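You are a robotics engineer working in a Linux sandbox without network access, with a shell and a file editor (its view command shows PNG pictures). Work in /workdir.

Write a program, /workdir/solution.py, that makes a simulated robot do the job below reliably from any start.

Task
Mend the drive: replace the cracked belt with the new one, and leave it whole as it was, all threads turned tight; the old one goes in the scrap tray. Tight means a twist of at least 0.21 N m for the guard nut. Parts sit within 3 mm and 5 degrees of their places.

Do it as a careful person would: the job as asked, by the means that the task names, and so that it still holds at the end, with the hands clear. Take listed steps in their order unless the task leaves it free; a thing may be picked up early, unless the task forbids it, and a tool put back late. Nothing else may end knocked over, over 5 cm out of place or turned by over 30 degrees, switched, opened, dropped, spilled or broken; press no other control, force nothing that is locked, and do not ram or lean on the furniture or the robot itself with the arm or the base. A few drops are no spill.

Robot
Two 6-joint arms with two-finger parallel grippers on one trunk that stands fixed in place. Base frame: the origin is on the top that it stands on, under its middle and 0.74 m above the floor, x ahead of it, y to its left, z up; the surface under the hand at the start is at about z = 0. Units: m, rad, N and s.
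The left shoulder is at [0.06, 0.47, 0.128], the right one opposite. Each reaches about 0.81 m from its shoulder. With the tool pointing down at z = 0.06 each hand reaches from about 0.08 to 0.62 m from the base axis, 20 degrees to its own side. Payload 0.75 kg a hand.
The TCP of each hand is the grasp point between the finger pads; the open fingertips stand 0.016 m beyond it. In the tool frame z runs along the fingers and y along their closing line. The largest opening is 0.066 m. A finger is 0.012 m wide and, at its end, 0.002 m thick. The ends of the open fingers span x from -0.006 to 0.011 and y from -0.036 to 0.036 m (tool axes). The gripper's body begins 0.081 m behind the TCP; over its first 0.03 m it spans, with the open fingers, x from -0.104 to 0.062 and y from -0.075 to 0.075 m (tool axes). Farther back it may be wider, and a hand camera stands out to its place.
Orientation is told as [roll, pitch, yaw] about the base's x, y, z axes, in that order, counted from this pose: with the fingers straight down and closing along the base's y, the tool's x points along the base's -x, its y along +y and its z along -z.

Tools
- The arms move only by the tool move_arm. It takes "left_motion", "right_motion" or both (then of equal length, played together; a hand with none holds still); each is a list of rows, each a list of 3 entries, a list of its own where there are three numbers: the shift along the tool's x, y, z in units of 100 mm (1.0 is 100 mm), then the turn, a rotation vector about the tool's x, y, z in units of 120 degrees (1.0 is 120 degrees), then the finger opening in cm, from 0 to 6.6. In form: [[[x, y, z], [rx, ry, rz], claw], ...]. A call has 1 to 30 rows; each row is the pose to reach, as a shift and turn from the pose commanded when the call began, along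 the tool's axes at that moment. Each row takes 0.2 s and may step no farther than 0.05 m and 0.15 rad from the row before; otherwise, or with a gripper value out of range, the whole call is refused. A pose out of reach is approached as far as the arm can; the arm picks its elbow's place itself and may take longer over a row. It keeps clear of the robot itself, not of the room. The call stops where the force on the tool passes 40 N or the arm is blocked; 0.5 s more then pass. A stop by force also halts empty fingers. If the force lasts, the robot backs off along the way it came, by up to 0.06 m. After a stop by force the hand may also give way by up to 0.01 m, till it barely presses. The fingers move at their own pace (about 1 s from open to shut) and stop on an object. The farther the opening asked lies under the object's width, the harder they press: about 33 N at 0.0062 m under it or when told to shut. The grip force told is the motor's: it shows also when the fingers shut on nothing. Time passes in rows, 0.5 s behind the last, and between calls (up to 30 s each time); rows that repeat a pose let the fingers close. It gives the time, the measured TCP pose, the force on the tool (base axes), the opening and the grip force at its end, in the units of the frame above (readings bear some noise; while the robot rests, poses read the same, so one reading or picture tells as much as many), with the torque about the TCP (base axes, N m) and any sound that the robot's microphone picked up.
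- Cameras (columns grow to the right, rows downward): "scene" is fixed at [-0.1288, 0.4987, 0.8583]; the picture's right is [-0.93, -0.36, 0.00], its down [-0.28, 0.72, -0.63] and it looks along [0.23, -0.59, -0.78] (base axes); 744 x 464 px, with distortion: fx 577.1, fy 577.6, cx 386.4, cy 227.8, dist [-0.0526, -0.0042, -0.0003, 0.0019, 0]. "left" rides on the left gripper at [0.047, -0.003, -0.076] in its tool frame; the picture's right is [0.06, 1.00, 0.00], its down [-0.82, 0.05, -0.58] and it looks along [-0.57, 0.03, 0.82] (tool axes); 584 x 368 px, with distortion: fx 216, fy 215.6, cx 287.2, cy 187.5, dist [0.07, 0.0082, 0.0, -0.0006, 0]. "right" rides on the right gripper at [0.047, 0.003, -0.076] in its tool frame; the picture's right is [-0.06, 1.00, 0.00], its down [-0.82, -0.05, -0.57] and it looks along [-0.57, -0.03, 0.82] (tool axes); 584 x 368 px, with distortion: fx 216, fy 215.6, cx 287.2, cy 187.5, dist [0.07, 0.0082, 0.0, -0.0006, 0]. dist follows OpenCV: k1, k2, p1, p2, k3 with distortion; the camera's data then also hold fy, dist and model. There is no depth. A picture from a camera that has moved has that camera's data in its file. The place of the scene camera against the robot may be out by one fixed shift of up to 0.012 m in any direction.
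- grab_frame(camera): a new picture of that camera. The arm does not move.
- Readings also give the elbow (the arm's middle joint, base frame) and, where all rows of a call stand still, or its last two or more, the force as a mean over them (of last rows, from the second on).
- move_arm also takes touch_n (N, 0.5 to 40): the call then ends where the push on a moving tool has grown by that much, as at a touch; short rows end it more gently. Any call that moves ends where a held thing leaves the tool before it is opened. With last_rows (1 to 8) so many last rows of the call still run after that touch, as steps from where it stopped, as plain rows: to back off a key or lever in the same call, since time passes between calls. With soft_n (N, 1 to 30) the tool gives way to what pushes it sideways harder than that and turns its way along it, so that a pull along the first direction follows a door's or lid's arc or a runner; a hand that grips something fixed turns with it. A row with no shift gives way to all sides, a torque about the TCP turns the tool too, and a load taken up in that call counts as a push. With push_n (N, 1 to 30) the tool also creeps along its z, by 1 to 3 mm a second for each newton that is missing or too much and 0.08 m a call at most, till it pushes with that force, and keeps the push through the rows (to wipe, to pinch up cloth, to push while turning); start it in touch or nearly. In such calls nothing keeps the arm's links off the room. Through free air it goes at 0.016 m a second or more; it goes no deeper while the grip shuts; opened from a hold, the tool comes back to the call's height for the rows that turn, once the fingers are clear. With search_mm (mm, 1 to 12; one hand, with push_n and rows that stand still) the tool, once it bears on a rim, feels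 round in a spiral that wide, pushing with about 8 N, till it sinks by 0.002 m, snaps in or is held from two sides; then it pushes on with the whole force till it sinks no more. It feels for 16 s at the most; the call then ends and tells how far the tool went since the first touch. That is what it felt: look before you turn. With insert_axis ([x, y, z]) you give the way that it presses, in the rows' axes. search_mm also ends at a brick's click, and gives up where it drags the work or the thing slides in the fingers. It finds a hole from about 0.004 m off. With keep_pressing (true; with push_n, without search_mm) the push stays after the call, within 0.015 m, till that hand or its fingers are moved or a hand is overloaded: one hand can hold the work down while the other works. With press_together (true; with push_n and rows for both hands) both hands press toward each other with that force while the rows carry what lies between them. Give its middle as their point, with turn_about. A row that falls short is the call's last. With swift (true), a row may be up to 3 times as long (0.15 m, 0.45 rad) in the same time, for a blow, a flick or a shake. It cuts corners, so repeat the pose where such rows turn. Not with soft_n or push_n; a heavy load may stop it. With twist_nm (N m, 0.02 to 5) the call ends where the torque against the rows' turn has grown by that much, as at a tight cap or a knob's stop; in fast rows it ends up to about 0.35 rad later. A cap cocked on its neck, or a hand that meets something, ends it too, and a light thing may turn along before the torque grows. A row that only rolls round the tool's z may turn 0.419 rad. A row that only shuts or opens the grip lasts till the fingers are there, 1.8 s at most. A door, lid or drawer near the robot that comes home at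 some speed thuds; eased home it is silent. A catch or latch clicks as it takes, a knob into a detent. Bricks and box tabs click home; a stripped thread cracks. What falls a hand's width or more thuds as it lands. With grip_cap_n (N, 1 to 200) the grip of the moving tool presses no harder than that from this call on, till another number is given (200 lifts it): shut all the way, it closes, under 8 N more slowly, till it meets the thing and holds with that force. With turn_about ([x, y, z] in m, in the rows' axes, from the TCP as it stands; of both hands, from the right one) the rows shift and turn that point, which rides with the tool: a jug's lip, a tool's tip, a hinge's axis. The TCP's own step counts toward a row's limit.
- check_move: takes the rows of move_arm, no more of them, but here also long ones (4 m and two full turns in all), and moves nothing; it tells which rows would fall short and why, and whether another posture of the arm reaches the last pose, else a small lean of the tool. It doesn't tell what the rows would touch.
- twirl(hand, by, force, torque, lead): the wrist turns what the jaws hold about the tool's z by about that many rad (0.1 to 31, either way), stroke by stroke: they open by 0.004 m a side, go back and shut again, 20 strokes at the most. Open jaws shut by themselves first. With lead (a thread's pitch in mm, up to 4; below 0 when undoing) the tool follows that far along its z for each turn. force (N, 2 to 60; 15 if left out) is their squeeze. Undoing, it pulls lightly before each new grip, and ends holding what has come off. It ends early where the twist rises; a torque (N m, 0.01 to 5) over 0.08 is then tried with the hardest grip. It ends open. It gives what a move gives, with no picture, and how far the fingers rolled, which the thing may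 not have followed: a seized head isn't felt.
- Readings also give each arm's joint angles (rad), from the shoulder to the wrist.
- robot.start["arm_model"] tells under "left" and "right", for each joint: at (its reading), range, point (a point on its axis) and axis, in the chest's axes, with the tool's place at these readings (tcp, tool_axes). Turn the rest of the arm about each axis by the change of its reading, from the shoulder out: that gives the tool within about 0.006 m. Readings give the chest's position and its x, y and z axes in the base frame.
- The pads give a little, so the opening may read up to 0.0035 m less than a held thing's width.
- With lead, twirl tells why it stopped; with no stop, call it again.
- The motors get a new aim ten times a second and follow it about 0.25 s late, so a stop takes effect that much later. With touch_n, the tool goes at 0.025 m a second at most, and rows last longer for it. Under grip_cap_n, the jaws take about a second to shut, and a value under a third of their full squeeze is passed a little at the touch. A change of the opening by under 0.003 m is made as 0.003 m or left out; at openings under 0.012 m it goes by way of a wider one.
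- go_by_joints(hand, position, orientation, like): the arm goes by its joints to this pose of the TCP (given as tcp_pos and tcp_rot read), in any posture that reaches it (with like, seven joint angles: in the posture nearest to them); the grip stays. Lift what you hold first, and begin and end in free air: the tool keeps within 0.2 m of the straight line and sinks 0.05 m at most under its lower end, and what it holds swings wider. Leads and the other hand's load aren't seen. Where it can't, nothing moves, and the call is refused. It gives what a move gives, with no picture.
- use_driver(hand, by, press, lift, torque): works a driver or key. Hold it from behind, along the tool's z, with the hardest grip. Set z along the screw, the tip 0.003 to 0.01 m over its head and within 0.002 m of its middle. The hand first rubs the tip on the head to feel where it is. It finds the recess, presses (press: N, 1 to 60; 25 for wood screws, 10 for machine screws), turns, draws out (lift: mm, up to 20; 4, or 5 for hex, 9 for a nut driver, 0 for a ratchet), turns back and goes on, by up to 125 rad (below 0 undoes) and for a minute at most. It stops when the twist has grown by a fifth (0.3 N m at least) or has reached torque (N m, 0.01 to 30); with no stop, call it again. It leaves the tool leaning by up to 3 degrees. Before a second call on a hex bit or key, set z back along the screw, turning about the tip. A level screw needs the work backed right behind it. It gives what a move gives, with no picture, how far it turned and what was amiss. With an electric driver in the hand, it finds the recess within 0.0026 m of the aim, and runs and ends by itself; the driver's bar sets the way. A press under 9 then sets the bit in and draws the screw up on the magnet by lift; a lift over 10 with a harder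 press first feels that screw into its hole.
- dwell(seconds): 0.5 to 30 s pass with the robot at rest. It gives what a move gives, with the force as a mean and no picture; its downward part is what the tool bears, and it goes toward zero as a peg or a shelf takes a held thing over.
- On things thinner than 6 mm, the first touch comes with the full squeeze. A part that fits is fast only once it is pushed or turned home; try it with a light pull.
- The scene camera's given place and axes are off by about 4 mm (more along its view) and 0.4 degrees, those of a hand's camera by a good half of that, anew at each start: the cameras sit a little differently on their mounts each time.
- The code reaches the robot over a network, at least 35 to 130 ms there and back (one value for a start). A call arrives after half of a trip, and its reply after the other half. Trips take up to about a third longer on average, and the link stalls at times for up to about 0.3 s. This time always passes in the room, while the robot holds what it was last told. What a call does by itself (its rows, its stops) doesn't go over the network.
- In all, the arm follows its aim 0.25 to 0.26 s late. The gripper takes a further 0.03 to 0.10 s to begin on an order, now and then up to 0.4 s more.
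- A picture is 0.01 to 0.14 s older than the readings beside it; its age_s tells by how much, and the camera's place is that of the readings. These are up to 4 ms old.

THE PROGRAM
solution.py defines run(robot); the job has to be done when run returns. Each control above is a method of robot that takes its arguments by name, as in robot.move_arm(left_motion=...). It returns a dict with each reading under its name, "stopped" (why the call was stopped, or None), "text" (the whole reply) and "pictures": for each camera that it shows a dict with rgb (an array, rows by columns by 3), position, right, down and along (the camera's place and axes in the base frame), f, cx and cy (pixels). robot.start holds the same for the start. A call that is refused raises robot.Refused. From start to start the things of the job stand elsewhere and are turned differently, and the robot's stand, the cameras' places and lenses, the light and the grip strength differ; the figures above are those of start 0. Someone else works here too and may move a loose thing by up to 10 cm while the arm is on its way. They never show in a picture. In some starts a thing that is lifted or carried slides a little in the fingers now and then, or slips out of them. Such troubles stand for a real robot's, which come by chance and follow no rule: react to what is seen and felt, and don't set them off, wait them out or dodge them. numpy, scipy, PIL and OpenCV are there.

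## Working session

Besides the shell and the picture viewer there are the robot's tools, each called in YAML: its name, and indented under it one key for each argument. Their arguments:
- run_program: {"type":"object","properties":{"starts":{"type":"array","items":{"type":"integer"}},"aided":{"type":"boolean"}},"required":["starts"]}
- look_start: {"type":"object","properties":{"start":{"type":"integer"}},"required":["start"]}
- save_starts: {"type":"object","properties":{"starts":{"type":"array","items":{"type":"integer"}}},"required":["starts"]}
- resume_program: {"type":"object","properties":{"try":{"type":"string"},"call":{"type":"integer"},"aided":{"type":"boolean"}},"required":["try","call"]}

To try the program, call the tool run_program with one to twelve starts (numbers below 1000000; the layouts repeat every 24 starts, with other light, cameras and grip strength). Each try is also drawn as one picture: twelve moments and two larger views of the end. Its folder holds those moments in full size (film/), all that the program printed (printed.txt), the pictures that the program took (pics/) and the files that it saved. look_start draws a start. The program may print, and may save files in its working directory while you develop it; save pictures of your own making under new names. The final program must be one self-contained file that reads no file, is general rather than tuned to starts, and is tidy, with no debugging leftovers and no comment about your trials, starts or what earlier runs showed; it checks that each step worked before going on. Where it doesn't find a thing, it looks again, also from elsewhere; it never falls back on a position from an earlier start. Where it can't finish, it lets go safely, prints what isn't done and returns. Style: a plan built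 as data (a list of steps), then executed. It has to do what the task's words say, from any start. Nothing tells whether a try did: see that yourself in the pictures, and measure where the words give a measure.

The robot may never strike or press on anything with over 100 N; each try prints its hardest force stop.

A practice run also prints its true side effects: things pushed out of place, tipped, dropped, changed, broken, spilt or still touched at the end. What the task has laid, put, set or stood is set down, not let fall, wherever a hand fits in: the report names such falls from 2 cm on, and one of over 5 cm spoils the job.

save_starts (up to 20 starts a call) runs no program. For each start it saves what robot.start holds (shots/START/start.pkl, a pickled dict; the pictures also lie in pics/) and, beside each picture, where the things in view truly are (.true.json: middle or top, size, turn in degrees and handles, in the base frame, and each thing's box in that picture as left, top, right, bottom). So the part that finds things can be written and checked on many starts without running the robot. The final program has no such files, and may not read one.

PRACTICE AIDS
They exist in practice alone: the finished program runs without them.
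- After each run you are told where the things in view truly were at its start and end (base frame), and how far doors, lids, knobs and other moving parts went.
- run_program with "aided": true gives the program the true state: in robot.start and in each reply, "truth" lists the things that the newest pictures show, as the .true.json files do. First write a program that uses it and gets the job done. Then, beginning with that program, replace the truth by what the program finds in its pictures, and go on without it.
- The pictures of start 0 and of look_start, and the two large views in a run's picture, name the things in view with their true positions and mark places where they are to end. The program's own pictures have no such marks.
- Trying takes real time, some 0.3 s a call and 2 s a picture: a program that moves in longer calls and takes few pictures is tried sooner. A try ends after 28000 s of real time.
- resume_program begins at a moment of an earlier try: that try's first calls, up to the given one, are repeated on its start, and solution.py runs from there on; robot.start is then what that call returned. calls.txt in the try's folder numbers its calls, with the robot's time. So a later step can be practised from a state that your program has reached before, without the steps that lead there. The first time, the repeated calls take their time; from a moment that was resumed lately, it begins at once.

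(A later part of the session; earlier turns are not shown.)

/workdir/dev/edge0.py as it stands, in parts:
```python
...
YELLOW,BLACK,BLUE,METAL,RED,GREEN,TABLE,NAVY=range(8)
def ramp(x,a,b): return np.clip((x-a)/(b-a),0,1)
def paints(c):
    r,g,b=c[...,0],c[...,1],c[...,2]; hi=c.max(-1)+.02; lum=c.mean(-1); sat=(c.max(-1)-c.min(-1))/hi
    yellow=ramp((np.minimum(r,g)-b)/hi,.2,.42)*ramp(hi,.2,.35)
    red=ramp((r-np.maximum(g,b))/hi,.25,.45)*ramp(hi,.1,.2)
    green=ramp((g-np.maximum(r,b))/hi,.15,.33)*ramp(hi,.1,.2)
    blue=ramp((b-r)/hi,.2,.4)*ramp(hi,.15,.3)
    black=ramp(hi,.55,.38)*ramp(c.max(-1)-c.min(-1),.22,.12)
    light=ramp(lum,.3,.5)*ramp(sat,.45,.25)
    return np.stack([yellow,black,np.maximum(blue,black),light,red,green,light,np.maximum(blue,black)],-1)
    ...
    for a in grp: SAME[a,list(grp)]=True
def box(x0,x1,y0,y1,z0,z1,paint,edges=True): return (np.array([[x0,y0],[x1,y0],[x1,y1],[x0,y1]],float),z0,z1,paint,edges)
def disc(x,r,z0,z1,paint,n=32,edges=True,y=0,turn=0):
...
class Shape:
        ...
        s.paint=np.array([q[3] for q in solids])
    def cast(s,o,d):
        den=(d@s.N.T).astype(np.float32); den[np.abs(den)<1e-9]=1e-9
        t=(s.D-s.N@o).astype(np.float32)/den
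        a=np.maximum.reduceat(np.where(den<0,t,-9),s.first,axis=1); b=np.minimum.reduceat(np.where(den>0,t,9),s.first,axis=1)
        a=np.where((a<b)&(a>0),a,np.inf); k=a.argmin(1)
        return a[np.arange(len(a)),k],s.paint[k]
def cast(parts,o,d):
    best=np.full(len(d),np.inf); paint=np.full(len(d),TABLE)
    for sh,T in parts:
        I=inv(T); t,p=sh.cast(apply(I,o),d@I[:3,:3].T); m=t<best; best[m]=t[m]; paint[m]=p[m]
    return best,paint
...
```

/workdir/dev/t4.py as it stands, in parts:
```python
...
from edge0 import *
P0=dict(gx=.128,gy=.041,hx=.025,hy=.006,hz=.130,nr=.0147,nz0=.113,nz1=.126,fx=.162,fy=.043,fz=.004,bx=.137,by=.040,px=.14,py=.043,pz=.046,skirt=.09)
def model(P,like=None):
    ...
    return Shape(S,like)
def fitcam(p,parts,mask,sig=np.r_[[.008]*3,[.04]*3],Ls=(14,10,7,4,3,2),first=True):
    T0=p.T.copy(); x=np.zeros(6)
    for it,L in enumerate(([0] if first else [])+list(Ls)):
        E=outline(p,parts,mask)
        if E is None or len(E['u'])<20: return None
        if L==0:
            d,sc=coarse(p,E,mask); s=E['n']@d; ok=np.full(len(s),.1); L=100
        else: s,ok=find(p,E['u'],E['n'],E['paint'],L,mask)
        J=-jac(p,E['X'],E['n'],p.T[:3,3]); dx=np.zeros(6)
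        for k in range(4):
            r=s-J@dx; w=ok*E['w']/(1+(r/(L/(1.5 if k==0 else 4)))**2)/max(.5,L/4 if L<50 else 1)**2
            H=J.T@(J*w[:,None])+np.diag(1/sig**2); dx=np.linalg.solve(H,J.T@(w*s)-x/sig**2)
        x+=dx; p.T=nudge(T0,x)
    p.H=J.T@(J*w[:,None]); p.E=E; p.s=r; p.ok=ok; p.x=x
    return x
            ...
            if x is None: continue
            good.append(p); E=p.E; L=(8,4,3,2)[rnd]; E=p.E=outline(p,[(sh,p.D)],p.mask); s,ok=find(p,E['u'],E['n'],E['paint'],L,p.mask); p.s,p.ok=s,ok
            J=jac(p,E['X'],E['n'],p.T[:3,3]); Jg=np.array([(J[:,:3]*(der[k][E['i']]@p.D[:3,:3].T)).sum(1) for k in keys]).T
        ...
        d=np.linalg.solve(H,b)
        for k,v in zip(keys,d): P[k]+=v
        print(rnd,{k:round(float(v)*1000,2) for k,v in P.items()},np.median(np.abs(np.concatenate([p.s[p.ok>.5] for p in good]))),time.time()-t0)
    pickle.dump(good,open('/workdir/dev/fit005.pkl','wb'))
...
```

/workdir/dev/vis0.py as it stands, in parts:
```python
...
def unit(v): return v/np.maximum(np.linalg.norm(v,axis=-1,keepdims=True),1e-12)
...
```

View /workdir/pics/m.png

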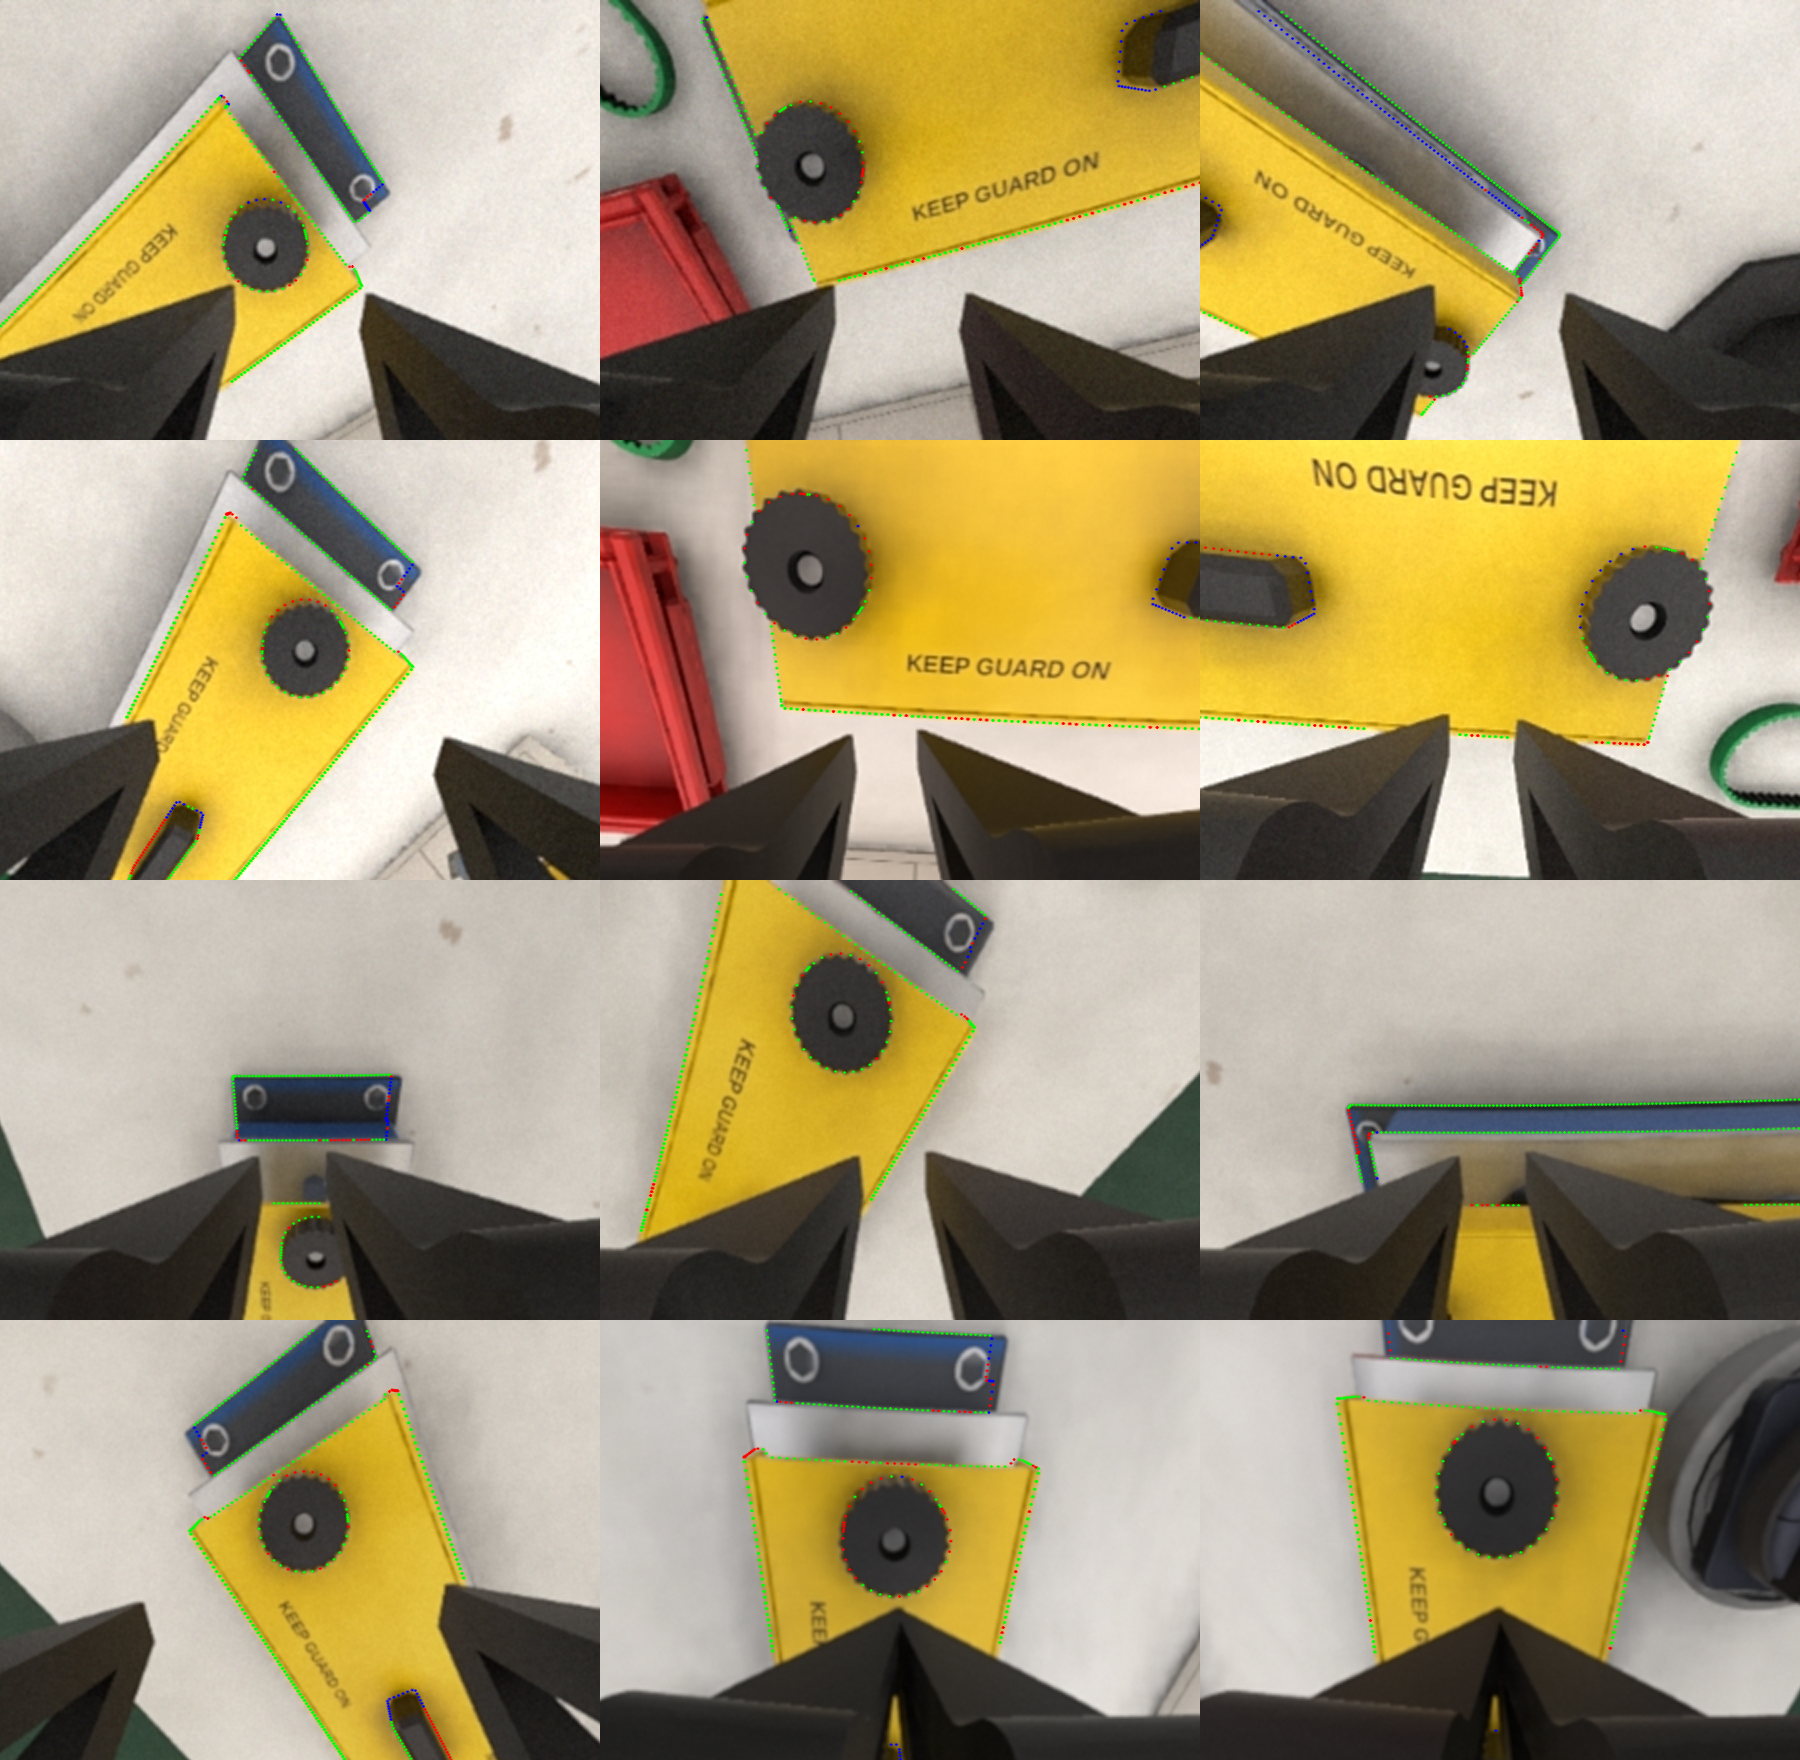

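```bash
cd /workdir; python3 - <<'EOF'
s=open('dev/edge0.py').read()
a=s.index('def box('); b=s.index('    def cast(s,o,d):')
s=s[:a]+'''from scipy.spatial import ConvexHull
def box(x0,x1,y0,y1,z0,z1,paint,edges=True,bevel=0):
    V=[]
    for x,sx in((x0,1),(x1,-1)):
        for y,sy in ((y0,1),(y1,-1)):
            for z,sz in ((z0,1),(z1,-1)):
                V+=[np.array([x,y,z])+bevel*np.array([sx,sy,sz])*k for k in ((1-np.eye(3)) if bevel else [0])]
    return (np.array(V),paint,edges)
def disc(x,r,z0,z1,paint,n=32,edges=True,y=0,turn=0,r1=None):
    a=np.arange(n)*2*np.pi/n+turn; k=(1+np.pi**2/(3*n*n)) if n>8 else 1
    return (np.vstack([np.c_[x+k*q*np.cos(a),y+k*q*np.sin(a),np.full(n,z)] for q,z in((r,z0),(r if r1 is None else r1,z1))]),paint,edges)
class Shape:
    def __init__(s,solids,like=None):
        s.V=np.vstack([q[0] for q in solids]); s.paint=np.array([q[1] for q in solids])
        if like is not None: s.X=s.V[like.ab[:,0]]*(1-like.t)+s.V[like.ab[:,1]]*like.t; return
        planes=[];s.first=[];S=[];v0=0
        for k,(V,paint,edges) in enumerate(solids):
            h=ConvexHull(V); eq=h.equations
            same=(np.abs(eq[:,None]-eq[None]).max(-1)<1e-6).argmax(1); keep,face=np.unique(same,return_inverse=True)
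            f0=len(planes); s.first.append(f0); planes+=list(eq[keep])
            for i,nb in enumerate(h.neighbors if edges else []):
                for c,j in enumerate(nb):
                    if face[i]<face[j]:
                        a,b=np.delete(h.simplices[i],c); m=max(1,int(round(np.linalg.norm(V[a]-V[b])/.002)))
                        S+=[(v0+a,v0+b,(t+.5)/m,f0+face[i],f0+face[j],k) for t in range(m)]
            v0+=len(V)
        planes=np.array(planes); s.N=planes[:,:3]; s.D=-planes[:,3]; S=np.array(S).reshape(-1,6)
        s.ab=S[:,:2].astype(int); s.t=S[:,2:3]; s.f=S[:,3:5].astype(int); s.own=S[:,5].astype(int)
        A,B=s.V[s.ab[:,0]],s.V[s.ab[:,1]]; s.X=A+(B-A)*s.t; s.tan=unit(B-A)
'''+s[b:]
s=s.replace("black=ramp(hi,.55,.38)*ramp(c.max(-1)-c.min(-1),.22,.12)","black=ramp(hi,.58,.42)*ramp(c.max(-1)-c.min(-1),.4,.25)")
s=s.replace("yellow=ramp((np.minimum(r,g)-b)/hi,.2,.42)*ramp(hi,.2,.35)","yellow=ramp((np.minimum(r,g)-b)/hi,.2,.42)*ramp(hi,.33,.5)")
open('dev/edge0.py','w').write(s)
s=open('dev/t4.py').read()
a=s.index('P0=dict('); b=s.index('def fitcam')
s=s[:a]+'''P0=dict(gx=.128,gy=.041,gb=.001,hx=.024,hy=.0065,hz=.130,hb=.002,nr=.0147,nz0=.114,nz1=.126,fx=.160,fy=.050,fz=.005,bx=.134,by=.046,px=.137,py=.051,pz=.050,pz0=.046,skirt=.09)
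def model(P,like=None):
    g=lambda k:P[k]
    S=[box(-g('gx'),g('gx'),-g('gy')+.002,g('gy')-.002,.105,.108,YELLOW)]+[box(-g('gx'),g('gx'),*sorted([sg*g('gy'),sg*(g('gy')-.003)]),g('skirt'),.108,YELLOW,bevel=g('gb')) for sg in(-1,1)]
    S+=[box(-g('hx'),g('hx'),-g('hy'),g('hy'),.108,g('hz'),BLACK,bevel=g('hb'))]
    for x in (-.112,.112): S+=[disc(x,g('nr'),g('nz0'),g('nz1'),BLACK),disc(x,.009,.108,g('nz0'),BLACK,16),disc(x,.007,g('pz'),.105,METAL,6,False)]
    S+=[box(-g('fx'),g('fx'),-g('fy'),g('fy'),0,g('fz'),NAVY),box(-g('bx'),g('bx'),-g('by'),g('by'),g('fz'),g('pz0'),BLUE),box(-g('px'),g('px'),-g('py'),g('py'),g('pz0'),g('pz'),METAL)]
    S+=[disc(-.052,.031,.052,.076,BLACK,16,False),disc(.06,.021,.052,.076,BLACK,16,False)]
    return Shape(S,like)
'''+s[b:]
s=s.replace("for k,v in zip(keys,d): P[k]+=v","for k,v in zip(keys,d): P[k]+=v\n        P['gb']=np.clip(P['gb'],.0002,.0014)")
s=s.replace("range(4):\n        sh=model","range(5):\n        sh=model").replace("(8,4,3,2)[rnd]","(6,4,3,2,2)[rnd]")
open('dev/t4.py','w').write(s)
EOF
python3 dev/t4.py
```

```text
005_start0 left [ 2.6 -2.3 -0.3 -1.6  2.6 -2.8] 0.09098918476578051
005_start0 right [ 4.1  1.4 -1.6 -3.7  0.6  7.6] 0.0976062427188202
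005_start2 left [-0.5  1.7  1.2 -2.6 -0.  -4.2] 0.09662908949638142
005_start2 right [-1.4 -0.5  0.9  2.   2.   1.5] 0.07641379869154477
005_start5 left [ 1.6 -1.7  1.5 -3.8  2.5  2.4] 0.11390210082716623
005_start5 right [-0.7  0.  -0.7  1.6 -0.6  1.9] 0.11941032812441132
0 {'gx': 128.01, 'gy': 40.9, 'gb': 1.29, 'hx': 24.3, 'hy': 6.65, 'hz': 130.1, 'hb': 2.68, 'nr': 14.5, 'nz0': 114.59, 'nz1': 125.88, 'fx': 160.18, 'fy': 49.8, 'fz': 5.06, 'bx': 134.77, 'by': 46.59, 'px': 137.04, 'py': 52.85, 'pz': 50.13, 'pz0': 46.2, 'skirt': 89.88} 0.23907791587365382 29.60987901687622
1 {'gx': 127.98, 'gy': 40.88, 'gb': 1.33, 'hx': 24.47, 'hy': 6.7, 'hz': 130.03, 'hb': 2.79, 'nr': 14.49, 'nz0': 114.66, 'nz1': 125.9, 'fx': 160.1, 'fy': 49.81, 'fz': 4.84, 'bx': 134.95, 'by': 46.36, 'px': 137.0, 'py': 53.17, 'pz': 49.63, 'pz0': 46.65, 'skirt': 89.67} 0.19256297721358404 9.13380241394043
2 {'gx': 127.96, 'gy': 40.87, 'gb': 1.33, 'hx': 24.59, 'hy': 6.73, 'hz': 130.0, 'hb': 2.83, 'nr': 14.49, 'nz0': 114.64, 'nz1': 125.9, 'fx': 160.09, 'fy': 49.84, 'fz': 4.68, 'bx': 134.89, 'by': 46.4, 'px': 136.96, 'py': 52.96, 'pz': 49.78, 'pz0': 46.36, 'skirt': 89.68} 0.1887685442492807 11.37195897102356
3 {'gx': 127.95, 'gy': 40.87, 'gb': 1.33, 'hx': 24.71, 'hy': 6.76, 'hz': 130.03, 'hb': 2.9, 'nr': 14.51, 'nz0': 114.59, 'nz1': 125.88, 'fx': 160.13, 'fy': 49.9, 'fz': 4.44, 'bx': 134.9, 'by': 46.46, 'px': 136.94, 'py': 52.59, 'pz': 49.9, 'pz0': 45.68, 'skirt': 89.72} 0.18567360984970344 9.952265739440918
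4 {'gx': 127.96, 'gy': 40.88, 'gb': 1.32, 'hx': 24.75, 'hy': 6.77, 'hz': 130.04, 'hb': 2.93, 'nr': 14.52, 'nz0': 114.58, 'nz1': 125.88, 'fx': 160.15, 'fy': 49.91, 'fz': 4.37, 'bx': 134.91, 'by': 46.48, 'px': 136.94, 'py': 52.45, 'pz': 49.82, 'pz0': 45.42, 'skirt': 89.74} 0.18188514750830514 9.894858121871948
```

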